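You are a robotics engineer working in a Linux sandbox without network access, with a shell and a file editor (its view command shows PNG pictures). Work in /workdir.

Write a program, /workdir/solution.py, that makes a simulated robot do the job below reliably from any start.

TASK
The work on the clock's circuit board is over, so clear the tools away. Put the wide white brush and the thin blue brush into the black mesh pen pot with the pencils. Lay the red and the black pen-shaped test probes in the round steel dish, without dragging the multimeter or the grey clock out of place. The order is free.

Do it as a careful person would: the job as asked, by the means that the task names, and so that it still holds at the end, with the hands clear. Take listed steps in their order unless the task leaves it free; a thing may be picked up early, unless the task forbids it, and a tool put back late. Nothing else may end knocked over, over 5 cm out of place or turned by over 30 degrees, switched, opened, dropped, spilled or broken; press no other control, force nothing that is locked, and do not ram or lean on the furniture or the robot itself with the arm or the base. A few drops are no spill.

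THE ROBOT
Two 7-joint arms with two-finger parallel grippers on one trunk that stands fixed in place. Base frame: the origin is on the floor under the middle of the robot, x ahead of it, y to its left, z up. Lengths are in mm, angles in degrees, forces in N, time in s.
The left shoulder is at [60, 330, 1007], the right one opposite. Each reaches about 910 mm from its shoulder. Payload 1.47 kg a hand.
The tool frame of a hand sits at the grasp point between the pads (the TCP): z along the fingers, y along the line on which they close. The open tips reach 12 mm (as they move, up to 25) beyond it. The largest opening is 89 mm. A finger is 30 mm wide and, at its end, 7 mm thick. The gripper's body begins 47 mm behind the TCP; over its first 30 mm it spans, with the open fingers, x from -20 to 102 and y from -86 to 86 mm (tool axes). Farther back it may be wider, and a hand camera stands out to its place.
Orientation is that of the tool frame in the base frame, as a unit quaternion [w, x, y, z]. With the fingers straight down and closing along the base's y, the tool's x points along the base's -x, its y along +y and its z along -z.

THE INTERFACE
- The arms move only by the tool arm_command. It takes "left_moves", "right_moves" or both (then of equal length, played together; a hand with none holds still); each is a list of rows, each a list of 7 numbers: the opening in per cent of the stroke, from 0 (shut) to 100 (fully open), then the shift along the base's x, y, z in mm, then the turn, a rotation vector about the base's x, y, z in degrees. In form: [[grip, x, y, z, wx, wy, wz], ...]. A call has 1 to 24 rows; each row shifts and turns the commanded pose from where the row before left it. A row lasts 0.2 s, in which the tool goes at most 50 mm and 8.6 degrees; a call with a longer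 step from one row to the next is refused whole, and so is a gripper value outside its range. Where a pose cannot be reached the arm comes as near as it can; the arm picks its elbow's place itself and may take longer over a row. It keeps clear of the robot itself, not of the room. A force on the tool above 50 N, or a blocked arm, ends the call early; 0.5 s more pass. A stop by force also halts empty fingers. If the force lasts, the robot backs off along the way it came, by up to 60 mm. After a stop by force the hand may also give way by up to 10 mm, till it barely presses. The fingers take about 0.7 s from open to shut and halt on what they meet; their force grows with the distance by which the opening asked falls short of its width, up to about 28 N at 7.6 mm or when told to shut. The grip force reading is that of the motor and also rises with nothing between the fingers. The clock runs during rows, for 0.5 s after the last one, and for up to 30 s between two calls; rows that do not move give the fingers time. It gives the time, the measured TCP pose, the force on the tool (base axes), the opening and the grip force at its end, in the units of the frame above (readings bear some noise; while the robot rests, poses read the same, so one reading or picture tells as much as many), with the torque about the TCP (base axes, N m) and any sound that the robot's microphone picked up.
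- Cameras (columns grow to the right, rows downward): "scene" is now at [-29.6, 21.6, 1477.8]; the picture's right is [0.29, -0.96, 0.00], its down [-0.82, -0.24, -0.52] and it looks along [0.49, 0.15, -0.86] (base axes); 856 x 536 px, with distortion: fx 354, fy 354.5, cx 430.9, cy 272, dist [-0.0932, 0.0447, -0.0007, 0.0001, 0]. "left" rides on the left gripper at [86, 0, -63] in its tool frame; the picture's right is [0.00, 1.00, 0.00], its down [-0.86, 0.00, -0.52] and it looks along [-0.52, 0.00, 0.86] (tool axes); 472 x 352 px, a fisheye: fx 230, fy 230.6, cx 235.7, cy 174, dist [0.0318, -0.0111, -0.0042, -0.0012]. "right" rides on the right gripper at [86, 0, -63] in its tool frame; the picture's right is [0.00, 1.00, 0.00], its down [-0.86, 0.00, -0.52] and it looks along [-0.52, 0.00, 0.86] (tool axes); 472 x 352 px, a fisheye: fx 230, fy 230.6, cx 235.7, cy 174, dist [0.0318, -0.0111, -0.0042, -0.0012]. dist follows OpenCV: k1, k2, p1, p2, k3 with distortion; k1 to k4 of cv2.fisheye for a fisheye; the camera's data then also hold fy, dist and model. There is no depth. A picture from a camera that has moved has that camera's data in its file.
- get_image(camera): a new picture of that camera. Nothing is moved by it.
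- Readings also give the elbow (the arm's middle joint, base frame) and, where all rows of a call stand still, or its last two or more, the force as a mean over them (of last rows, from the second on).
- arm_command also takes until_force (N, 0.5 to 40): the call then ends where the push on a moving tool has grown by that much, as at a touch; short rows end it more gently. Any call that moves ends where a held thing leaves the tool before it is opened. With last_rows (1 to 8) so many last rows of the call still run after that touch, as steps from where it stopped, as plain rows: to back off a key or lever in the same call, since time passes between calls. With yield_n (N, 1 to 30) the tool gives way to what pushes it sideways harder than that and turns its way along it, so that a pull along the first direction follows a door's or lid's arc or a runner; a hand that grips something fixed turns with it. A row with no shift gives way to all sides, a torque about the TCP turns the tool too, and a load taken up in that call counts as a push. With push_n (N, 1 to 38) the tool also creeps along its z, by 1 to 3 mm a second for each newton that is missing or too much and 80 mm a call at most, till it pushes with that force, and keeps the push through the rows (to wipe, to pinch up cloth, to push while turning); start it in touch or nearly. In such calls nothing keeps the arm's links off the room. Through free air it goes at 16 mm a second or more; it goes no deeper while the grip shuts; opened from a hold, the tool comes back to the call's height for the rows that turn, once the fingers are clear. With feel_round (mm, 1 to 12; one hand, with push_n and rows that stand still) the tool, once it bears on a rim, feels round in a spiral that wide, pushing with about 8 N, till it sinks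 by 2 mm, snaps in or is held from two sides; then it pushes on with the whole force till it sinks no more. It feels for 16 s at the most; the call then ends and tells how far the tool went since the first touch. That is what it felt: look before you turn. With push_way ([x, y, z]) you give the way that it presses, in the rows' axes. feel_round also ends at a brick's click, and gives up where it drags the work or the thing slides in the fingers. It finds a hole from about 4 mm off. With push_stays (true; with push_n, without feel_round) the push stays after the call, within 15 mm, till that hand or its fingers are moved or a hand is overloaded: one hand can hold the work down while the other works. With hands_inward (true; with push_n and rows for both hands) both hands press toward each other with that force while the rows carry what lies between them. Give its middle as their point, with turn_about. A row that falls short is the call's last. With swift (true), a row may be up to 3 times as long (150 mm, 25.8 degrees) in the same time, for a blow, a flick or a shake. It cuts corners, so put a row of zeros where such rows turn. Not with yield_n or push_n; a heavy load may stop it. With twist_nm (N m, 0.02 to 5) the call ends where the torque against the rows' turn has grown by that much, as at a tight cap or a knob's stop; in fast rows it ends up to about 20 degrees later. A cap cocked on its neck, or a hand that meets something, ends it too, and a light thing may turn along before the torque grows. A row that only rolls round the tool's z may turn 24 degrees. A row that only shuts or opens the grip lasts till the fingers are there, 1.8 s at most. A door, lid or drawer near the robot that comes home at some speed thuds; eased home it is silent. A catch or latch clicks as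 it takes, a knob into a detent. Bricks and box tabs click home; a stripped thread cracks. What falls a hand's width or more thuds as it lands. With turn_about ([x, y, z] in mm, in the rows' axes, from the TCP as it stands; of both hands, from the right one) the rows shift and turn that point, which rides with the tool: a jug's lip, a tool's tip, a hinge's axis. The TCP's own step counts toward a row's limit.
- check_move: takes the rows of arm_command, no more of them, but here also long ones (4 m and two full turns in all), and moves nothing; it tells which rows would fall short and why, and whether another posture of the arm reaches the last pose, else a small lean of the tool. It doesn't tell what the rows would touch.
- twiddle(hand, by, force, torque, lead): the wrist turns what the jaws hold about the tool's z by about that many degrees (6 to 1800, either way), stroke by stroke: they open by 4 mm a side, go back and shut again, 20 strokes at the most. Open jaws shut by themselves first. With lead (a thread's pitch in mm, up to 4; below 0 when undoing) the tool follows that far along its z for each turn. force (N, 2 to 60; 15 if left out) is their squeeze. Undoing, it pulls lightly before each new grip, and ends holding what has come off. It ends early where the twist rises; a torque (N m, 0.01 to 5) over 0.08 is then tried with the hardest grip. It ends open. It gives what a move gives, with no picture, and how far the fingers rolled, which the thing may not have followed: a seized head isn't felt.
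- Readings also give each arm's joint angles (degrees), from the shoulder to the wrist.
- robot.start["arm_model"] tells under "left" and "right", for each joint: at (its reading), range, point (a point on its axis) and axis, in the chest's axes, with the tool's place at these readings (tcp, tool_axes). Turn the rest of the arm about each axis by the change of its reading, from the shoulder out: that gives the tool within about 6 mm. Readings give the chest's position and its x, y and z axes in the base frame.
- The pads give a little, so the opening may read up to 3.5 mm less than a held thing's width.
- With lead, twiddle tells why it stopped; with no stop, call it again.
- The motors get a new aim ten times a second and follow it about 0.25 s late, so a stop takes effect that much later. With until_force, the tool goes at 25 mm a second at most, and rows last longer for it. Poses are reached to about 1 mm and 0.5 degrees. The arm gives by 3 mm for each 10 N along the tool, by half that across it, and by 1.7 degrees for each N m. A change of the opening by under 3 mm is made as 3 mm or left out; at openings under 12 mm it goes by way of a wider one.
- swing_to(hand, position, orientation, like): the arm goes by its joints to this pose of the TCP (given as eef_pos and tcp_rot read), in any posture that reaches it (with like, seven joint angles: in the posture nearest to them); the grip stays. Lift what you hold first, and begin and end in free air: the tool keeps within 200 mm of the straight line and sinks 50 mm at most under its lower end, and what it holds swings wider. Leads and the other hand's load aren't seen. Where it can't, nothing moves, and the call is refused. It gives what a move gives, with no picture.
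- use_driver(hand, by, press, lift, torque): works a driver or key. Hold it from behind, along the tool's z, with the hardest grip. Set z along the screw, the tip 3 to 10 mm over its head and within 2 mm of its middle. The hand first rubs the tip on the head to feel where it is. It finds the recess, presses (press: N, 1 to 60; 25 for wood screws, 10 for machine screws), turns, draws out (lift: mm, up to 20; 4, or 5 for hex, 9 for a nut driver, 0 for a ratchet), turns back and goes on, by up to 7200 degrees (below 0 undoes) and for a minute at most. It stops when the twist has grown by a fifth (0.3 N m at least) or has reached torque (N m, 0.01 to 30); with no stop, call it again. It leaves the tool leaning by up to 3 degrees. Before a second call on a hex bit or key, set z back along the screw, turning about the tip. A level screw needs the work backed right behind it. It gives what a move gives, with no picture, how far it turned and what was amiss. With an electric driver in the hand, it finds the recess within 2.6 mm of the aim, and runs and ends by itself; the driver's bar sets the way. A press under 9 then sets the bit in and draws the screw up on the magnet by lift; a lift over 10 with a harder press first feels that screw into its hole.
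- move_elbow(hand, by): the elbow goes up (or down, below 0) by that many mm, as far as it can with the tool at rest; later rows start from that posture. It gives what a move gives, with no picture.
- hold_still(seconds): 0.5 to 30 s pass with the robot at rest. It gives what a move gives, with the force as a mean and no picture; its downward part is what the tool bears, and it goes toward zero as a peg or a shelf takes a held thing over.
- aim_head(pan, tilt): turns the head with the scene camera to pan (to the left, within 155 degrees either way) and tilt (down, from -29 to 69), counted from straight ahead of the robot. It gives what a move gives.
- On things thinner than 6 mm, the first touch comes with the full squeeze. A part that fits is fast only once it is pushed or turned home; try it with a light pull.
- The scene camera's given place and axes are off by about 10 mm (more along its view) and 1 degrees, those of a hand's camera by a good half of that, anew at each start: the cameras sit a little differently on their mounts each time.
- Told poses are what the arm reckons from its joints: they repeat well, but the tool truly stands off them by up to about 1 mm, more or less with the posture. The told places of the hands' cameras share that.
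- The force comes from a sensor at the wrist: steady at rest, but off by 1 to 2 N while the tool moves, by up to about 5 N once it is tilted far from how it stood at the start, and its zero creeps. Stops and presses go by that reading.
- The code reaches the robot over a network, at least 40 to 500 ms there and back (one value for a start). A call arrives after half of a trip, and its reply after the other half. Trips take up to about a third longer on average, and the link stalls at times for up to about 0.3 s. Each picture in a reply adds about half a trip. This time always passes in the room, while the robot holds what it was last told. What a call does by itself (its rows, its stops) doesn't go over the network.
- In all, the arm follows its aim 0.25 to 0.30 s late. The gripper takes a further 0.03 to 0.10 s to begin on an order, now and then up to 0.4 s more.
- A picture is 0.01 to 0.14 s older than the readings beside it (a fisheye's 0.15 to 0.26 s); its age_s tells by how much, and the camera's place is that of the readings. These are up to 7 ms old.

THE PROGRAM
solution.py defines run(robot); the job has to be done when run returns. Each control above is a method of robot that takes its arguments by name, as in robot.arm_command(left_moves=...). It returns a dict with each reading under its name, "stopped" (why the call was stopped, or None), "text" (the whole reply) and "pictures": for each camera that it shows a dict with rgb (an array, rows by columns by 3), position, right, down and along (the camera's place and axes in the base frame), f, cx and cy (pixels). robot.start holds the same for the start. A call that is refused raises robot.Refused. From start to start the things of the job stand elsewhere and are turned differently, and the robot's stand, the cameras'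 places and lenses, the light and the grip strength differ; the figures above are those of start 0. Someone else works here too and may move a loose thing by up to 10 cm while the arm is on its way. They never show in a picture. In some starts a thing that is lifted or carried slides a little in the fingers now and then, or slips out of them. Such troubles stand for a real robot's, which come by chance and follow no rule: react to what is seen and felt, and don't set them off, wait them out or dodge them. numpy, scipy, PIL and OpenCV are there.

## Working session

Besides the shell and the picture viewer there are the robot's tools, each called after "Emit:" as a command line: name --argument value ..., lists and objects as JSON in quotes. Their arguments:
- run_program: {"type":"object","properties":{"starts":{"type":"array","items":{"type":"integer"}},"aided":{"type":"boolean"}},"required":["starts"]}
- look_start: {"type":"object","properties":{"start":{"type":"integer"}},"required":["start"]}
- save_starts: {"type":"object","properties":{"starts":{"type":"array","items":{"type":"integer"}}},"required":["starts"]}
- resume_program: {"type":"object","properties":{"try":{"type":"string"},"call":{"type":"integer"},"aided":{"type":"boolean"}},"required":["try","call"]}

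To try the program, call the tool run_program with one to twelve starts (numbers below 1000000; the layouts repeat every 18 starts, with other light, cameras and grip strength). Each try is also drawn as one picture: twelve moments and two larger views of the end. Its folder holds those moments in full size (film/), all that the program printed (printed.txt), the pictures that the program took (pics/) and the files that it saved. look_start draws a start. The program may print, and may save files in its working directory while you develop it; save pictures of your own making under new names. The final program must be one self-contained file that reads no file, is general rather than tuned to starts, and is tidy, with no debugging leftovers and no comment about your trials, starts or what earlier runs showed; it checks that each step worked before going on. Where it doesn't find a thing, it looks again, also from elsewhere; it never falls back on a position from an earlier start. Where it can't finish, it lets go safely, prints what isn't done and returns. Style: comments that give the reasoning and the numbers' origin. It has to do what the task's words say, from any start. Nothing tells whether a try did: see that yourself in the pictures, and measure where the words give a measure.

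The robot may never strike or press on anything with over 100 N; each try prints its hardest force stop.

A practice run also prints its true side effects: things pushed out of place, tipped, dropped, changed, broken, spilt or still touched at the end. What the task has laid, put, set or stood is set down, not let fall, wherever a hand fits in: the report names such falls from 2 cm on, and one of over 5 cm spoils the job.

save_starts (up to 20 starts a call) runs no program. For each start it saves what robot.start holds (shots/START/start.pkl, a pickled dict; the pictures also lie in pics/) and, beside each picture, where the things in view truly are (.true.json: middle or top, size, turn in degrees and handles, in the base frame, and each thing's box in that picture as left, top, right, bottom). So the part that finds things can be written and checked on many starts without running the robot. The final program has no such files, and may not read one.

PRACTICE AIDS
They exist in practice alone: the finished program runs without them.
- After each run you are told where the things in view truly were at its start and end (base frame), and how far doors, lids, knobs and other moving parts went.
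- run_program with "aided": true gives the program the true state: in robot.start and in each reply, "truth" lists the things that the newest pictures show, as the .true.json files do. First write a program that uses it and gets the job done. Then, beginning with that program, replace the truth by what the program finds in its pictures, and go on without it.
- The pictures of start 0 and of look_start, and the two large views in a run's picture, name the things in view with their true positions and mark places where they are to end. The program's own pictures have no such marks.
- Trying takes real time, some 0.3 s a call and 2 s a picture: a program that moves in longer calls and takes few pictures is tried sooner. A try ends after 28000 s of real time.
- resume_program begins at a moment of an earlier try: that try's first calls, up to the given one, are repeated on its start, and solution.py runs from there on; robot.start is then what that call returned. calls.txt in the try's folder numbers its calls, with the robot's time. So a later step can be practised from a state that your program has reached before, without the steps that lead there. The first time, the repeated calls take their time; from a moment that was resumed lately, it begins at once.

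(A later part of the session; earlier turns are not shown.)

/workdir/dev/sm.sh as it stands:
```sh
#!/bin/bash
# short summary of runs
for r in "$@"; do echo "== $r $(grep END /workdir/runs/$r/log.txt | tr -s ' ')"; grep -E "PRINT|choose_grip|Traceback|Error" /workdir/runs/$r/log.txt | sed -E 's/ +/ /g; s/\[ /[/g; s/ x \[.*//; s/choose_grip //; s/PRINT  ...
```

Emit:
run_program --starts '[40,46,47,50,58,59]' --aided true

```text
start 40: the program ran to its end; ended at 741 s after 378 calls; force stops 0; side effects: none; picture: runs/020_start40/film.png
truly, at the start (base frame, mm): flat brush middle [679.0, 156.0, 774.0], turned 171.0 degrees; pen pot middle [582.0, -135.0, 802.0], turned 93.0 degrees; fine brush middle [639.0, -35.0, 756.0], turned 0.0 degrees; test probe middle [657.0, 321.0, 759.0], turned -88.0 degrees; steel parts dish middle [630.0, 510.0, 774.0], turned -90.0 degrees; test probe middle [706.0, 400.0, 759.0], turned -90.0 degrees; multimeter middle [569.0, 346.0, 766.0], turned 180.0 degrees; alarm clock middle [705.0, 246.0, 772.0], turned -95.0 degrees; short pencil middle [577.0, -123.0, 823.0], turned 93.0 degrees; short pencil middle [587.0, -147.0, 823.0], turned 93.0 degrees; test lead plug middle [561.0, 398.0, 787.0], turned 180.0 degrees; test lead plug middle [561.0, 384.0, 787.0], turned 180.0 degrees; range dial middle [569.0, 350.0, 783.0], turned to 135.0 degrees (shut 0.0, open 270.0); computer mouse middle [647.0, 61.0, 773.0], turned -91.0 degrees; menu mouse button middle [685.0, 44.0, 775.0], slid to -0.0 (shut 0.0, open 1.0); main mouse button middle [686.0, 76.0, 775.0], slid to -0.0 (shut 0.0, open 1.0)
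truly, at the end (base frame, mm): flat brush middle [562.0, -115.0, 845.0], turned -168.0 degrees; pen pot middle [582.0, -135.0, 802.0], turned 93.0 degrees; fine brush middle [569.0, -127.0, 826.0], turned 164.0 degrees; test probe middle [640.0, 499.0, 775.0], turned 34.0 degrees; steel parts dish middle [630.0, 510.0, 774.0], turned -90.0 degrees; test probe middle [610.0, 523.0, 779.0], turned 54.0 degrees; multimeter middle [569.0, 346.0, 766.0], turned 180.0 degrees; alarm clock middle [705.0, 246.0, 772.0], turned -95.0 degrees; test lead plug middle [561.0, 398.0, 787.0], turned 180.0 degrees; test lead plug middle [561.0, 384.0, 787.0], turned 180.0 degrees; range dial middle [569.0, 350.0, 783.0], turned to 135.0 degrees (shut 0.0, open 270.0); short pencil middle [597.0, -145.0, 823.0], turned 85.0 degrees; short pencil middle [590.0, -125.0, 822.0], turned 104.0 degrees; test lead middle [628.0, 495.0, 781.0]; test lead middle [510.0, 426.0, 684.0]; ribbon cable middle [667.0, 246.0, 777.0], its own corners [[664.0, 254.0, 762.0], [664.0, 237.0, 762.0], [677.0, 237.0, 788.0], [678.0, 254.0, 788.0]], 53% lying open
truly, parts that move: range dial turns from 0 (shut) to 270 (open) degrees: 135 at the start, 135 to 135 on the way, 135 at the end; menu mouse button slides from 0 (shut) to 1 (open) mm: -0 at the start, -0 to -0 on the way, -0 at the end; main mouse button slides from 0 (shut) to 1 (open) mm: -0 at the start, -0 to -0 on the way, -0 at the end; keypad enter key slides from 0 (shut) to 4 (open) mm: -0 at the start, -0 to -0 on the way, -0 at the end; keypad period key slides from 0 (shut) to 4 (open) mm: -0 at the start, -0 to -0 on the way, -0 at the end; scroll wheel turns from 0 (shut) to 360 (open) degrees: -0 at the start, -0 to -0 on the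 way, -0 at the end; keypad plus key slides from 0 (shut) to 4 (open) mm: -0 at the start, -0 to -0 on the way, -0 at the end; alt key slides from 0 (shut) to 4 (open) mm: -0 at the start, -0 to -0 on the way, -0 at the end
228 Setback: the fingers missed the black probe.
260 Setback: the black probe is not where it was.
428 Setback: the fingers missed the black probe.

start 46: the program ran to its end; ended at 590 s after 322 calls; force stops 0; side effects: none; picture: runs/020_start46/film.png
truly, at the start (base frame, mm): flat brush middle [629.0, 156.0, 774.0], turned 171.0 degrees; pen pot middle [582.0, -79.0, 802.0], turned -132.0 degrees; fine brush middle [490.0, -42.0, 756.0], turned -91.0 degrees; test probe middle [607.0, 321.0, 759.0], turned -88.0 degrees; steel parts dish middle [580.0, 510.0, 774.0], turned -90.0 degrees; test probe middle [730.0, 588.0, 759.0], turned 104.0 degrees; multimeter middle [514.0, 359.0, 769.0], turned 90.0 degrees; alarm clock middle [655.0, 246.0, 772.0], turned -95.0 degrees; range dial middle [518.0, 359.0, 786.0], turned to 135.0 degrees (shut 0.0, open 270.0); computer power button middle [755.0, -503.0, 1121.0], slid to -0.0 (shut 0.0, open 2.0); test lead plug middle [551.0, 368.0, 791.0], turned 90.0 degrees; test lead plug middle [565.0, 368.0, 791.0], turned 90.0 degrees; test lead middle [536.0, 363.0, 744.0]; phone charger middle [547.0, 739.0, 818.0], turned -90.0 degrees; travel adaptor middle [499.0, 736.0, 798.0], turned -90.0 degrees; phone middle [573.0, 649.0, 758.0], turned -70.0 degrees
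truly, at the end (base frame, mm): flat brush middle [567.0, -63.0, 846.0], turned 2.0 degrees; pen pot middle [582.0, -79.0, 802.0], turned -132.0 degrees; fine brush middle [565.0, -87.0, 827.0], turned -118.0 degrees; test probe middle [587.0, 499.0, 775.0], turned 17.0 degrees; steel parts dish middle [579.0, 510.0, 774.0], turned -90.0 degrees; test probe middle [580.0, 524.0, 775.0], turned 15.0 degrees; multimeter middle [517.0, 361.0, 769.0], turned 90.0 degrees; alarm clock middle [655.0, 246.0, 772.0], turned -95.0 degrees; range dial middle [520.0, 362.0, 786.0], turned to 135.0 degrees (shut 0.0, open 270.0); test lead plug middle [554.0, 371.0, 791.0], turned 90.0 degrees; test lead plug middle [568.0, 371.0, 791.0], turned 90.0 degrees; test lead middle [501.0, 362.0, 753.0]; test lead middle [467.0, 379.0, 692.0]; ribbon cable middle [617.0, 246.0, 777.0], its own corners [[614.0, 254.0, 762.0], [614.0, 237.0, 762.0], [627.0, 237.0, 788.0], [628.0, 254.0, 788.0]], 53% lying open; short pencil middle [578.0, -91.0, 823.0], turned -133.0 degrees; plastic jug middle [684.0, -363.0, 818.0], turned -10.0 degrees
truly, parts that move: range dial turns from 0 (shut) to 270 (open) degrees: 135 at the start, 135 to 135 on the way, 135 at the end; computer power button slides from 0 (shut) to 2 (open) mm: -0 at the start, -0 to -0 on the way, -0 at the end; menu mouse button slides from 0 (shut) to 1 (open) mm: -0 at the start, -0 to -0 on the way, -0 at the end; main mouse button slides from 0 (shut) to 1 (open) mm: -0 at the start, -0 to -0 on the way, -0 at the end; keypad enter key slides from 0 (shut) to 4 (open) mm: -0 at the start, -0 to -0 on the way, -0 at the end; keypad period key slides from 0 (shut) to 4 (open) mm: -0 at the start, -0 to -0 on the way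, -0 at the end; scroll wheel turns from 0 (shut) to 360 (open) degrees: -0 at the start, -0 to -0 on the way, -0 at the end; keypad plus key slides from 0 (shut) to 4 (open) mm: -0 at the start, -0 to -0 on the way, -0 at the end
288 Setback: the blue brush slipped out of the fingers.

start 47: the program ran to its end; ended at 511 s after 243 calls; force stops 0; side effects: none; picture: runs/020_start47/film.png
truly, at the start (base frame, mm): flat brush middle [679.0, 106.0, 774.0], turned 171.0 degrees; pen pot middle [656.0, -258.0, 802.0], turned 115.0 degrees; fine brush middle [559.0, -131.0, 756.0], turned -20.0 degrees; test probe middle [657.0, 271.0, 759.0], turned -88.0 degrees; steel parts dish middle [630.0, 460.0, 774.0], turned -90.0 degrees; test probe middle [703.0, 350.0, 758.0], turned -90.0 degrees; multimeter middle [540.0, 284.0, 768.0], turned 158.0 degrees; alarm clock middle [705.0, 196.0, 772.0], turned -95.0 degrees; test lead plug middle [546.0, 323.0, 788.0], turned 158.0 degrees; range dial middle [542.0, 289.0, 785.0], turned to 135.0 degrees (shut 0.0, open 270.0); test lead plug middle [552.0, 336.0, 788.0], turned 158.0 degrees; test lead middle [533.0, 325.0, 710.0]; short pencil middle [647.0, -249.0, 823.0], turned 115.0 degrees
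truly, at the end (base frame, mm): flat brush middle [631.0, -262.0, 838.0], turned 169.0 degrees; pen pot middle [656.0, -258.0, 802.0], turned 115.0 degrees; fine brush middle [662.0, -271.0, 826.0], turned -65.0 degrees; test probe middle [634.0, 446.0, 776.0], turned 13.0 degrees; steel parts dish middle [630.0, 460.0, 774.0], turned -90.0 degrees; test probe middle [631.0, 473.0, 773.0], turned 14.0 degrees; multimeter middle [543.0, 290.0, 768.0], turned 159.0 degrees; alarm clock middle [705.0, 196.0, 772.0], turned -95.0 degrees; test lead plug middle [549.0, 329.0, 788.0], turned 159.0 degrees; test lead plug middle [554.0, 342.0, 788.0], turned 159.0 degrees; range dial middle [544.0, 294.0, 785.0], turned to 135.0 degrees (shut 0.0, open 270.0); test lead middle [591.0, 452.0, 783.0]; short pencil middle [657.0, -246.0, 822.0], turned 116.0 degrees; short pencil middle [673.0, -262.0, 823.0], turned 112.0 degrees; test lead middle [512.0, 326.0, 690.0]; travel adaptor middle [549.0, 686.0, 798.0], turned -90.0 degrees
truly, parts that move: range dial turns from 0 (shut) to 270 (open) degrees: 135 at the start, 135 to 135 on the way, 135 at the end; menu mouse button slides from 0 (shut) to 1 (open) mm: -0 at the start, -0 to -0 on the way, -0 at the end; main mouse button slides from 0 (shut) to 1 (open) mm: -0 at the start, -0 to -0 on the way, -0 at the end; keypad enter key slides from 0 (shut) to 4 (open) mm: -0 at the start, -0 to -0 on the way, -0 at the end; keypad period key slides from 0 (shut) to 4 (open) mm: -0 at the start, -0 to -0 on the way, -0 at the end; keypad zero key slides from 0 (shut) to 4 (open) mm: -0 at the start, -0 to -0 on the way, -0 at the end; keypad three key slides from 0 (shut) to 4 (open) mm: -0 at the start, -0 to -0 on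 the way, -0 at the end; scroll wheel turns from 0 (shut) to 360 (open) degrees: -0 at the start, -0 to -0 on the way, -0 at the end

start 50: the program ran to its end; ended at 674 s after 339 calls; force stops 0; side effects: none; picture: runs/020_start50/film.png
truly, at the start (base frame, mm): flat brush middle [579.0, 157.0, 774.0], turned 171.0 degrees; pen pot middle [623.0, -95.0, 802.0], turned 140.0 degrees; fine brush middle [455.0, -115.0, 756.0], turned 79.0 degrees; test probe middle [557.0, 321.0, 759.0], turned -88.0 degrees; steel parts dish middle [530.0, 510.0, 774.0], turned -90.0 degrees; test probe middle [717.0, 597.0, 758.0], turned 95.0 degrees; multimeter middle [467.0, 276.0, 766.0], turned 15.0 degrees; alarm clock middle [605.0, 246.0, 772.0], turned -95.0 degrees; range dial middle [468.0, 272.0, 783.0], turned to 135.0 degrees (shut 0.0, open 270.0); test lead plug middle [485.0, 242.0, 787.0], turned 15.0 degrees; short pencil middle [611.0, -90.0, 823.0], turned 140.0 degrees; test lead middle [576.0, 373.0, 763.0]; test lead plug middle [489.0, 228.0, 787.0], turned 15.0 degrees; short pencil middle [635.0, -100.0, 823.0], turned 140.0 degrees; ribbon cable middle [567.0, 246.0, 777.0], its own corners [[564.0, 254.0, 762.0], [564.0, 237.0, 762.0], [577.0, 238.0, 788.0], [578.0, 255.0, 788.0]], 53% lying open; computer mouse middle [547.0, 61.0, 773.0], turned -91.0 degrees
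truly, at the end (base frame, mm): flat brush middle [613.0, -77.0, 836.0], turned 169.0 degrees; pen pot middle [624.0, -95.0, 802.0], turned 140.0 degrees; fine brush middle [600.0, -101.0, 833.0], turned -163.0 degrees; test probe middle [540.0, 496.0, 777.0], turned 22.0 degrees; steel parts dish middle [530.0, 510.0, 774.0], turned -90.0 degrees; test probe middle [537.0, 523.0, 779.0], turned 17.0 degrees; multimeter middle [467.0, 276.0, 766.0], turned 15.0 degrees; alarm clock middle [605.0, 246.0, 772.0], turned -95.0 degrees; range dial middle [468.0, 272.0, 783.0], turned to 135.0 degrees (shut 0.0, open 270.0); test lead middle [533.0, 428.0, 781.0]; test lead plug middle [485.0, 242.0, 787.0], turned 15.0 degrees; test lead plug middle [489.0, 228.0, 787.0], turned 15.0 degrees; computer power button middle [705.0, -503.0, 1121.0], slid to -0.0 (shut 0.0, open 2.0); plastic jug middle [634.0, -363.0, 818.0], turned -10.0 degrees; ribbon cable middle [567.0, 246.0, 777.0], its own corners [[564.0, 254.0, 762.0], [564.0, 237.0, 762.0], [577.0, 238.0, 788.0], [578.0, 255.0, 788.0]], 53% lying open; clock circuit board middle [549.0, 240.0, 757.0], turned -90.0 degrees
truly, parts that move: range dial turns from 0 (shut) to 270 (open) degrees: 135 at the start, 135 to 135 on the way, 135 at the end; menu mouse button slides from 0 (shut) to 1 (open) mm: -0 at the start, -0 to -0 on the way, -0 at the end; keypad enter key slides from 0 (shut) to 4 (open) mm: -0 at the start, -0 to -0 on the way, -0 at the end; keypad period key slides from 0 (shut) to 4 (open) mm: -0 at the start, -0 to -0 on the way, -0 at the end; main mouse button slides from 0 (shut) to 1 (open) mm: -0 at the start, -0 to -0 on the way, -0 at the end; keypad three key slides from 0 (shut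) to 4 (open) mm: -0 at the start, -0 to -0 on the way, -0 at the end; scroll wheel turns from 0 (shut) to 360 (open) degrees: -0 at the start, -0 to -0 on the way, -0 at the end; keypad plus key slides from 0 (shut) to 4 (open) mm: -0 at the start, -0 to -0 on the way, -0 at the end

start 58: the program ran to its end; ended at 771 s after 370 calls; force stops 0; side effects: fine brush on the floor; fine brush was dropped, not set down; picture: runs/020_start58/film.png
truly, at the start (base frame, mm): flat brush middle [679.0, 156.0, 774.0], turned 171.0 degrees; pen pot middle [582.0, -135.0, 802.0], turned 93.0 degrees; fine brush middle [639.0, -35.0, 756.0], turned 0.0 degrees; test probe middle [657.0, 321.0, 759.0], turned -88.0 degrees; steel parts dish middle [630.0, 510.0, 774.0], turned -90.0 degrees; test probe middle [706.0, 400.0, 759.0], turned -90.0 degrees; multimeter middle [569.0, 346.0, 766.0], turned 180.0 degrees; alarm clock middle [705.0, 246.0, 772.0], turned -95.0 degrees; test lead plug middle [561.0, 384.0, 787.0], turned 180.0 degrees; range dial middle [569.0, 350.0, 783.0], turned to 135.0 degrees (shut 0.0, open 270.0); test lead plug middle [561.0, 398.0, 787.0], turned 180.0 degrees; short pencil middle [577.0, -123.0, 823.0], turned 93.0 degrees; short pencil middle [587.0, -147.0, 823.0], turned 93.0 degrees; ribbon cable middle [667.0, 246.0, 777.0], its own corners [[664.0, 254.0, 762.0], [664.0, 237.0, 762.0], [677.0, 237.0, 788.0], [678.0, 254.0, 788.0]], 53% lying open; clock circuit board middle [649.0, 239.0, 757.0], turned -90.0 degrees; test lead middle [530.0, 426.0, 701.0]
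truly, at the end (base frame, mm): flat brush middle [572.0, -118.0, 836.0], turned 74.0 degrees; pen pot middle [582.0, -135.0, 802.0], turned 93.0 degrees; fine brush middle [381.0, -442.0, 7.0], turned 65.0 degrees; test probe middle [633.0, 491.0, 776.0], turned -3.0 degrees; steel parts dish middle [630.0, 510.0, 774.0], turned -90.0 degrees; test probe middle [634.0, 512.0, 775.0], turned -11.0 degrees; multimeter middle [570.0, 356.0, 766.0], turned -178.0 degrees; alarm clock middle [705.0, 246.0, 772.0], turned -95.0 degrees; test lead plug middle [560.0, 408.0, 787.0], turned -178.0 degrees; test lead plug middle [560.0, 394.0, 787.0], turned -178.0 degrees; range dial middle [570.0, 360.0, 783.0], turned to 135.0 degrees (shut 0.0, open 270.0); short pencil middle [587.0, -146.0, 822.0], turned 89.0 degrees; short pencil middle [581.0, -122.0, 822.0], turned 97.0 degrees; test lead middle [639.0, 487.0, 780.0]; test lead middle [508.0, 441.0, 678.0]; ribbon cable middle [667.0, 246.0, 777.0], its own corners [[664.0, 254.0, 762.0], [664.0, 237.0, 762.0], [677.0, 237.0, 788.0], [678.0, 254.0, 788.0]], 53% lying open
truly, parts that move: range dial turns from 0 (shut) to 270 (open) degrees: 135 at the start, 135 to 135 on the way, 135 at the end; menu mouse button slides from 0 (shut) to 1 (open) mm: -0 at the start, -0 to -0 on the way, -0 at the end; main mouse button slides from 0 (shut) to 1 (open) mm: -0 at the start, -0 to -0 on the way, -0 at the end; keypad enter key slides from 0 (shut) to 4 (open) mm: -0 at the start, -0 to -0 on the way, -0 at the end; keypad period key slides from 0 (shut) to 4 (open) mm: -0 at the start, -0 to -0 on the way, -0 at the end; scroll wheel turns from 0 (shut) to 360 (open) degrees: -0 at the start, -0 to -0 on the way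, -0 at the end; keypad plus key slides from 0 (shut) to 4 (open) mm: -0 at the start, -0 to -0 on the way, -0 at the end; forward thumb button slides from 0 (shut) to 1 (open) mm: -0 at the start, -0 to -0 on the way, -0 at the end
771 Not done: the blue brush is not in the pot.

start 59: the program ran to its end; ended at 526 s after 268 calls; force stops 0; side effects: none; picture: runs/020_start59/film.png
truly, at the start (base frame, mm): flat brush middle [629.0, 156.0, 774.0], turned 171.0 degrees; pen pot middle [530.0, -116.0, 802.0], turned -169.0 degrees; fine brush middle [624.0, -205.0, 756.0], turned -8.0 degrees; test probe middle [583.0, 361.0, 760.0], turned 97.0 degrees; steel parts dish middle [580.0, 510.0, 774.0], turned -90.0 degrees; test probe middle [755.0, 530.0, 758.0], turned -174.0 degrees; multimeter middle [510.0, 316.0, 766.0], turned -1.0 degrees; alarm clock middle [655.0, 246.0, 772.0], turned -95.0 degrees; range dial middle [510.0, 312.0, 783.0], turned to 135.0 degrees (shut 0.0, open 270.0); test lead plug middle [518.0, 278.0, 787.0], turned -1.0 degrees; test lead plug middle [517.0, 264.0, 787.0], turned -1.0 degrees; short pencil middle [519.0, -123.0, 823.0], turned -169.0 degrees; short pencil middle [541.0, -110.0, 823.0], turned -169.0 degrees
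truly, at the end (base frame, mm): flat brush middle [520.0, -130.0, 837.0], turned 177.0 degrees; pen pot middle [530.0, -116.0, 802.0], turned -169.0 degrees; fine brush middle [546.0, -118.0, 827.0], turned 19.0 degrees; test probe middle [582.0, 491.0, 774.0], turned -4.0 degrees; steel parts dish middle [579.0, 510.0, 774.0], turned -90.0 degrees; test probe middle [585.0, 522.0, 773.0], turned -5.0 degrees; multimeter middle [529.0, 364.0, 766.0], turned 6.0 degrees; alarm clock middle [655.0, 246.0, 772.0], turned -95.0 degrees; range dial middle [529.0, 360.0, 783.0], turned to 135.0 degrees (shut 0.0, open 270.0); test lead plug middle [541.0, 327.0, 787.0], turned 6.0 degrees; test lead plug middle [543.0, 313.0, 787.0], turned 6.0 degrees; test lead middle [561.0, 485.0, 775.0]; short pencil middle [519.0, -118.0, 822.0], turned -161.0 degrees; short pencil middle [540.0, -108.0, 823.0], turned -174.0 degrees; test lead middle [459.0, 383.0, 679.0]; ribbon cable middle [617.0, 246.0, 777.0], its own corners [[614.0, 254.0, 762.0], [614.0, 237.0, 762.0], [627.0, 237.0, 788.0], [628.0, 254.0, 788.0]], 53% lying open
truly, parts that move: range dial turns from 0 (shut) to 270 (open) degrees: 135 at the start, 135 to 135 on the way, 135 at the end; menu mouse button slides from 0 (shut) to 1 (open) mm: -0 at the start, -0 to -0 on the way, -0 at the end; main mouse button slides from 0 (shut) to 1 (open) mm: -0 at the start, -0 to -0 on the way, -0 at the end; keypad enter key slides from 0 (shut) to 4 (open) mm: -0 at the start, -0 to -0 on the way, -0 at the end; keypad plus key slides from 0 (shut) to 4 (open) mm: -0 at the start, -0 to -0 on the way, -0 at the end; keypad zero key slides from 0 (shut) to 4 (open) mm: -0 at the start, -0 to -0 on the way, -0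 at the end; scroll wheel turns from 0 (shut) to 360 (open) degrees: -0 at the start, -0 to -0 on the way, -0 at the end; keypad period key slides from 0 (shut) to 4 (open) mm: -0 at the start, -0 to -0 on the way, -0 at the end
122 Setback: the black probe is not where it was.
```

```bash
cd /workdir; ls runs | tail -20; cat dev/lg.sh; bash dev/sm.sh 020_start58 020_start59 020_start40 | cut -c1-200
```

```text
017_start36
017_start37
017_start38
017_start39
017_start40
017_start41
017_start42
017_start43
017_start44
017_start45
017_start46
017_start48
018_start45
019_start45
020_start40
020_start46
020_start47
020_start50
020_start58
020_start59
#!/bin/bash
# lg.sh run from to [width]
awk -v a=$2 -v b=$3 '$1+0>=a && $1+0<=b' /workdir/runs/$1/log.txt | grep -v "look p.*\]  (" | sed -E 's/ \([0-9]+s\)$//; s/ +/ /g; s/\[ /[/g; s/stopped in row [0-9]+ \((left|right) hand\)://; s/yellow pencil.*//; s/ q \[[^]]*\]//' | cut -c1-${4:-170}
== 020_start58  771 END real 1247
 107 left dish grip 49 gap 15 s -32 [705.1 434.1 779.9] z [-0. 14. -99.]
 239 left dish grip 53 gap 15 s -18 [656.9 341.3 779. ] z [7. 0. -100.]
 407 right pot grip 10 gap 19 s 42 [680.8 -34.9 778.1] z [0. 0. -100.]
 661 right pot grip 266 gap 39 s 50 [629.3 162.7 785.5] z [45. 7. -89.]
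 661 right mat NONE (2s)
 674 left mat NONE (5s)
 771 PRINT Not done: the blue brush is not in the pot.
== 020_start59  526 END real 1011
 106 left dish grip 14 gap 22 s -16 [772.1 530.7 780.7] z [14. 1. -99.]
 122 !! the black probe is not where it was.
 140 left dish grip 19 gap 22 s -20 [775.3 531.4 780.7] z [14. 2. -99.]
 224 left dish grip 151 gap 15 s 5 [581.5 363.9 780.8] z [6. 8. -100.]
 324 right pot grip 15 gap 19 s 42 [665.2 -211.5 778.8] z [0. 0. -100.]
 429 right pot grip 118 gap 39 s 46 [582.5 162.7 781.5] z [7. 6. -100.]
== 020_start40  741 END real 1360
 105 left dish grip 50 gap 22 s 6 [707.4 395.6 779.3] z [-7. -0. -100.]
 199 left dish grip 5 gap 22 s -22 [590.8 511.4 813.9] z [-4. -7. -100.]
 228 !! the fingers missed the black probe.
 246 left dish grip 9 gap 22 s -13 [596.5 519.2 812.1] z [-7. -11. -99.]
 260 !! the black probe is not where it was.
 332 left dish grip 5 gap 22 s -22 [656.8 344.2 778.1] z [0. 0. -100.]
 396 left dish grip 9 gap 22 s 5 [596.4 519.2 811.8] z [2. 3. -100.]
 428 !! the fingers missed the black probe.
 509 right pot grip 14 gap 19 s 46 [685.2 -35.1 778.1] z [0. 0. -100.]
 612 right pot grip 129 gap 32 s 46 [632.5 161.5 782.9] z [16. 12. -98.]
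```

```bash
cd /workdir; cat src/a_head.py src/d_arm.py
```

```text
"""Clear the tools away: both brushes into the pen pot, both test probes into the steel dish.

The hand cameras survey the desk and calibrate themselves on the pattern of its mat. Each tool is
then found, gripped, checked in the hand, set down by touch and looked at again; whatever is not
where it belongs afterwards is taken up anew. Lengths are in mm, angles in degrees, forces in N.
"""
from dataclasses import dataclass
from functools import lru_cache
from itertools import combinations, product

import cv2
import numpy as np
from scipy.ndimage import distance_transform_edt, map_coordinates
from scipy.optimize import least_squares
from scipy.spatial.transform import Rotation

UP = np.array([0.0, 0.0, 1.0])
CAMERA_AT = np.array([86.0, 0.0, -63.0])    # in the tool frame, from the robot's description

# The two containers, measured in the pictures; heights count from the mat.
POT_RADIUS, POT_HEIGHT, POT_FLOOR = 40.0, 96.0, 4.0
DISH_RADIUS, DISH_HEIGHT, DISH_FLOOR_RADIUS, DISH_FLOOR = 75.5, 41.0, 56.0, 14.0
MAT_WIDTH = 900.0
CLUTTER_HEIGHT = 44.0                       # clock, mouse, meter and keyboard are all lower


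@dataclass(frozen=True)
class Shape:
    """A long thin thing. Places along it count from its middle toward its tip or bristles."""
    name: str
    half_length: float
    half_width: float
    half_height: float
    parts: tuple        # (from, to, half width, colour), the main part first
    gaps: tuple         # (from, to, colour): that colour must have ended here
    least: float        # the score from which it counts as seen
    telling: tuple = ()     # the parts without which something else may pass for it


# Sizes as measured in the pictures.
RED_PROBE = Shape("red probe", 56, 6.5, 5.5,
                  ((-44, 22, 4.7, "red"), (-58, -46, 3, "red"), (24, 37, 3.2, "red"), (-72, -62, 1.5, "red"),
                   (40, 55, 0.7, "glint")), ((41, 58, "red"),), 0.35)
BLACK_PROBE = Shape("black probe", 56, 6.5, 5.5,
                    ((-44, 22, 4.5, "black"), (-58, -46, 2.8, "black"), (24, 38, 3, "black"), (40, 55, 1, "black"),
                     (40, 55, 0.7, "glint")), ((58, 70, "black"), (-58, -44, "glint")), 0.36)
BLUE_BRUSH = Shape("blue brush", 84, 3.5, 3, ((-83, 45, 2.6, "blue"), (73, 83, 2.5, "yellow")),
                   ((-100, -86, "blue"), (48, 62, "blue")), 0.4)
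WHITE_BRUSH = Shape("white brush", 89, 13.5, 4,
                    ((-63, -15, 9, "white"), (-15, 20, 7, "white"), (20, 32, 12, "white"),
                     (-85, -66, 7, "yellow"), (57, 88, 13, "yellow")),
                    ((-101, -90, "yellow"), (-63, -52, "yellow"), (91, 101, "yellow")), 0.42, (4,))
PENCILS = (Shape("yellow pencil", 76, 4, 4, ((-70, 70, 3.5, "yellow"),), (), 0.2),
           Shape("green pencil", 76, 4, 4, ((-70, 60, 3.5, "green"),), (), 0.2))


@dataclass
class Stick:
    """Where such a thing is: its middle and the unit vector toward its tip."""
    shape: Shape
    centre: np.ndarray
    axis: np.ndarray
    score: float = 0.0

    def at(self, along):
        return self.centre + np.multiply.outer(along, self.axis)

    def line(self, step=4.0):
        half = self.shape.half_length
        return self.at(np.linspace(-half, half, int(2 * half / step) + 1))

    def distance(self, points):
        half = self.shape.half_length
        return norm(points - self.at(np.clip((points - self.centre) @ self.axis, -half, half)))

    def apart(self, other):
        """How far the ends of the two lie from each other, at the worse end."""
        return norm(self.line()[[0, -1]] - other.line()[[0, -1]]).max()


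def norm(v):
    return np.linalg.norm(v, axis=-1)


def unit(v):
    return v / (norm(v)[..., None] + 1e-9)


def heading(degrees):
    a = np.radians(degrees)
    return np.stack([np.cos(a), np.sin(a), np.zeros_like(a)], -1)


def turn(axis, degrees):
    return Rotation.from_rotvec(np.multiply.outer(degrees, axis), degrees=True).as_matrix()


def angle_between(a, b):
    """The angle of the turn from one orientation to the other."""
    return np.degrees(np.arccos(np.clip(((a * b).sum((-2, -1)) - 1) / 2, -1, 1)))


def frame(z, x):
    """The orientation with this z axis whose x axis is nearest to the given one."""
    z = unit(z)
    y = unit(np.cross(z, x))
    return np.stack([np.cross(y, z), y, z], -1)


def grid(xs, ys, z):
    return np.stack(np.broadcast_arrays(xs[:, None], ys[None, :], z), -1).astype(float)


def ramp(value, low, high):
    return np.clip((value - low) / (high - low), 0, 1)


def blur(image, sigma):
    return cv2.GaussianBlur(image, (0, 0), sigma)


def mean_seen(values, axis, unseen=0.0):
    """The mean over what is in view (not NaN), or the given value where nothing is."""
    count = np.isfinite(values).sum(axis)
    return np.where(count > 0, np.nansum(values, axis) / np.maximum(count, 1), unseen)


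def tip_reach(gap):
    """How far the finger tips stand out beyond the TCP; measured by touching the desk."""
    return float(np.interp(gap, [0, 12, 25, 40, 60, 89], [24.3, 24.8, 25, 24, 21, 12]))


def hand_boxes(gap):
    """The hand as boxes (low corner, high corner) in the tool frame, from side views of it."""
    half, tip = gap / 2, tip_reach(gap)
    finger = [(half, half + 8, tip - 10, tip), (half, half + 13, tip - 43, tip - 10),
              (half, half + 26, tip - 52, tip - 43), (half, half + 39, tip - 61, tip - 52),
              (0, min(half + 52, 88), -58, tip - 61)]
    boxes = [((-15, min(s * a, s * b), low), (15, max(s * a, s * b), high))
             for a, b, low, high in finger for s in (1, -1)]
    boxes += [((-22, -55, -78), (38, 55, -47)), ((-42, -55, -250), (42, 55, -78)),
              ((38, -18, -104), (110, 18, -50))]
    return np.array(boxes, float)


@lru_cache(maxsize=None)
def hand_points(gap):
    """Points all over the hand's surface, closer together on the fingers."""
    points = []
    for low, high in hand_boxes(gap):
        counts = np.ceil((high - low) / (5 if high[2] > -40 else 12)).astype(int) + 1
        box = np.array(list(product(*map(np.linspace, low, high, counts))))
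        points.append(box[((box == low) | (box == high)).any(1)])
    return np.vstack(points)


# ---------------------------------------------------------------------------------- the arms

EMPTY = 3.5             # shut fingers that read less hold a lead at the most


class Setback(Exception):
    """A step did not work as planned; the job goes on with a fresh look."""


class Chain:
    """The kinematics of one arm, for many postures at a time."""

    def __init__(self, start, side):
        model, chest = start["arm_model"][side], np.array(start["chest position"])
        self.at, self.limits = np.array(model["at"]), np.array(model["range"])
        self.points, self.tcp = np.array(model["point"]) + chest, np.array(model["tcp"]) + chest
        self.axes = unit(np.array(model["axis"], float))
        self.tool = Rotation.from_matrix(np.array(model["tool_axes"]).T).as_matrix()

    def forward(self, joints):
        """The TCP, the tool's orientation, and a point on each joint's axis with that axis."""
        rotation, shift = np.tile(np.eye(3), (len(joints), 1, 1)), np.zeros((len(joints), 3))
        points, axes = [], []
        for point, axis, angle in zip(self.points, self.axes, (joints - self.at).T):
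            points.append(rotation @ point + shift)
            axes.append(rotation @ axis)
            rotation = rotation @ turn(axis, angle)
            shift = points[-1] - rotation @ point
        return rotation @ self.tcp + shift, rotation @ self.tool, np.stack(points, 1), np.stack(axes, 1)

    def inverse(self, positions, tools, joints=None, roll=0.0):
        """Postures for these poses, and which of them are sound.

        They start from the given joints, or else elbow up with the forearm rolled as given. The
        third joint stays as it starts, which keeps the elbow high above the desk.
        """
        if joints is None:
            wrist = positions - 247 * tools[:, :, 2] - self.points[0]
            joints = np.tile([0.0, 10, 0, 100, roll, 70, 0], (len(positions), 1))
            joints[:, 0] = np.degrees(np.arctan2(wrist[:, 1], wrist[:, 0])) * np.sign(self.axes[0, 2])
            twist = self.forward(joints)[1].transpose(0, 2, 1) @ tools
            joints[:, 6] = np.degrees(np.arctan2(twist[:, 1, 0] - twist[:, 0, 1], twist[:, 0, 0] + twist[:, 1, 1]))
            joints[:, 6] *= np.sign(self.axes[6] @ self.tool[:, 2])
        joints, free = np.array(np.broadcast_to(joints, (len(positions), 7)), float), [0, 1, 3, 4, 5, 6]
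        for _ in range(18):
            position, tool, points, axes = self.forward(joints)
            error = np.c_[(positions - position) / 300, Rotation.from_matrix(tools @ tool.transpose(0, 2, 1)).as_rotvec()]
            slope = np.concatenate([np.cross(axes, position[:, None] - points) / 300, axes], 2)[:, free]
            step = np.degrees(np.linalg.solve(slope @ slope.transpose(0, 2, 1) + 1e-3 * np.eye(6),
                                              slope @ error[..., None])[..., 0])
            joints[:, free] += step * np.minimum(1, 25 / (np.abs(step).max(1, keepdims=True) + 1e-9))
        joints = (joints + 180) % 360 - 180
        # The elbow is straight at 23 degrees and the wrist at 0; both are singular there.
        sound = (np.abs(error).max(1) < 3e-3) & (self.margin(joints) > 6) & (joints[:, 3] > 36) & (joints[:, 5] > 15)
        return joints, sound

    def margin(self, joints):
        return np.minimum(joints - self.limits[:, 0], self.limits[:, 1] - joints).min(-1)

    def links(self, joints):
        """Points along the arm from the elbow to the hand; the links are within 55 mm of them."""
        position, tool, points, _ = self.forward(joints)
        corners = np.stack([points[:, 3], points[:, 5], points[:, 6], position - 110 * tool[:, :, 2]], 1)
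        share_of = np.linspace(0, 1, 7)[:, None, None, None]
        return np.concatenate(corners[:, :-1] + share_of * (corners[:, 1:] - corners[:, :-1]), 1)


class Arm:
    """One arm with its gripper and its camera."""

    def __init__(self, robot, side):
        self.robot, self.side, self.chain = robot, side, Chain(robot.start, side)
        self.grip = 100.0
        self.held = None            # the stick in the fingers, in the tool frame
        self.mount, self.palette = np.zeros(6), None
        self.note(robot.start)

    def note(self, reply):
        w, x, y, z = reply[f"{self.side}_tcp_rot"]
        self.position = np.array(reply[f"{self.side}_eef_pos"], float)
        self.tool = Rotation.from_quat([x, y, z, w]).as_matrix()
        self.joints = np.array(reply[f"{self.side}_joint angles"], float)
        self.gap = reply[f"{self.side}_finger_gap"]
        self.stopped = reply.get("stopped")

    def rows(self, poses, step, angle):
        rows, position, tool = [], self.position, self.tool
        for next_position, next_tool in poses:
            shift = next_position - position
            rotation = Rotation.from_matrix(next_tool @ tool.T).as_rotvec(degrees=True)
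            count = int(max(1, np.ceil(norm(shift) / step), np.ceil(norm(rotation) / angle)))
            rows += [[self.grip, *(shift / count).tolist(), *(rotation / count).tolist()]] * count
            position, tool = next_position, next_tool
        return rows

    def send(self, rows, **options):
        try:
            self.note(self.robot.arm_command(**{f"{self.side}_moves": rows}, **options))
        except self.robot.Refused as refusal:
            raise Setback(f"the robot refused a move: {refusal}")

    def command(self, rows, **options):
        """Play the rows; tells whether they were broken off for no good reason."""
        for i in range(0, len(rows), 24):
            self.send(rows[i:i + 24], **options)
            # The robot also halts when a lead slides off the fingers. Only their gap, once they
            # have had time to close, tells whether the tool itself is gone.
            halted = "left the tool" in (self.stopped or "")
            if halted:
                self.send([[self.grip, 0, 0, 0, 0, 0, 0]] * 2)
            if self.held and self.gap < EMPTY:
                name, self.held = self.held.shape.name, None
                raise Setback(f"the {name} slipped out of the fingers")
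            if halted or self.stopped:
                return halted
        return False

    def move(self, poses, step, angle, **options):
        for _ in range(5):
            if not self.command(self.rows(poses, step, angle), **options):
                break
            away = [norm(position - self.position) + angle_between(tool, self.tool) for position, tool in poses]
            poses = poses[np.argmin(away):]

    def follow(self, poses, step=25, angle=5):
        """Go through these poses in free air."""
        self.move(poses, step, angle)
        position, tool = poses[-1]
        if norm(self.position - position) > 8 or angle_between(self.tool, tool) > 4:
            raise Setback(f"the {self.side} arm fell short of its pose")

    def feel(self, position, force, step):
        """Go straight toward the position till the tool touches something; tells whether it did."""
        self.move([(position, self.tool)], step, 5, until_force=force)
        return bool(self.stopped)

    def press(self):
        """Bear on the ground with some 8 N. Tips that merely touch it ride up over a thin brush."""
        self.command([[self.grip, 0, 0, -5, 0, 0, 0]])

    def withdraw(self, rise):
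        """Draw the empty hand away: a level one goes backward first, off the brush that it stood up."""
        back = self.position - 55 * self.tool[:, 2] * (self.tool[2, 2] > -0.7)
        self.command(self.rows([(back, self.tool)], 12, 5) + [[self.grip, 0, 0, rise / 4, 0, 0, 0]] * 4)

    def can_follow(self, poses):
        """Ask the robot, which picks the elbow's place itself, whether it gets through the poses."""
        stride = int(np.ceil(len(poses) / 20))
        rows = self.rows(poses[::-stride][::-1], np.inf, np.inf)
        return not self.robot.check_move(**{f"{self.side}_moves": rows}).get(f"{self.side} hand would fall short")

    def swing(self, joints):
        """Go to a posture by the joints; tells whether the robot took the order."""
        position, tool = [value[0] for value in self.chain.forward(joints[None])[:2]]
        x, y, z, w = Rotation.from_matrix(tool).as_quat().tolist()
        try:
            self.note(self.robot.swing_to(hand=self.side, position=position.tolist(),
                                          orientation=[w, x, y, z], like=joints.tolist()))
        except self.robot.Refused:
            return False
        if norm(self.position - position) > 10:
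            raise Setback(f"the {self.side} arm was stopped on its way")
        return True

    def jaws(self, gap):
        self.grip = float(np.clip(gap / 0.889, 0, 100))     # the stroke is 88.9 mm
        if gap > 0:
            self.held = None
        self.command([[self.grip, 0, 0, 0, 0, 0, 0]] * 2)

    def look(self):
        # A picture is up to a quarter of a second older than its pose, so the arm has to be at rest.
        self.note(self.robot.hold_still(seconds=0.5))
        view = View(self.robot.get_image(camera=self.side)["pictures"][self.side], self.position, self.tool, self.gap)
        view.remount(self.mount)
        if self.palette:
            view.classify(self.palette)
        return view

    def held_stick(self):
        """What the fingers hold, in the base frame."""
        return Stick(self.held.shape, self.position + self.tool @ self.held.centre, self.tool @ self.held.axis)

    def hold(self, stick):
        self.held = in_tool(stick, self.position, self.tool)


def in_tool(stick, position, tool):
    return Stick(stick.shape, (stick.centre - position) @ tool, stick.axis @ tool)
```

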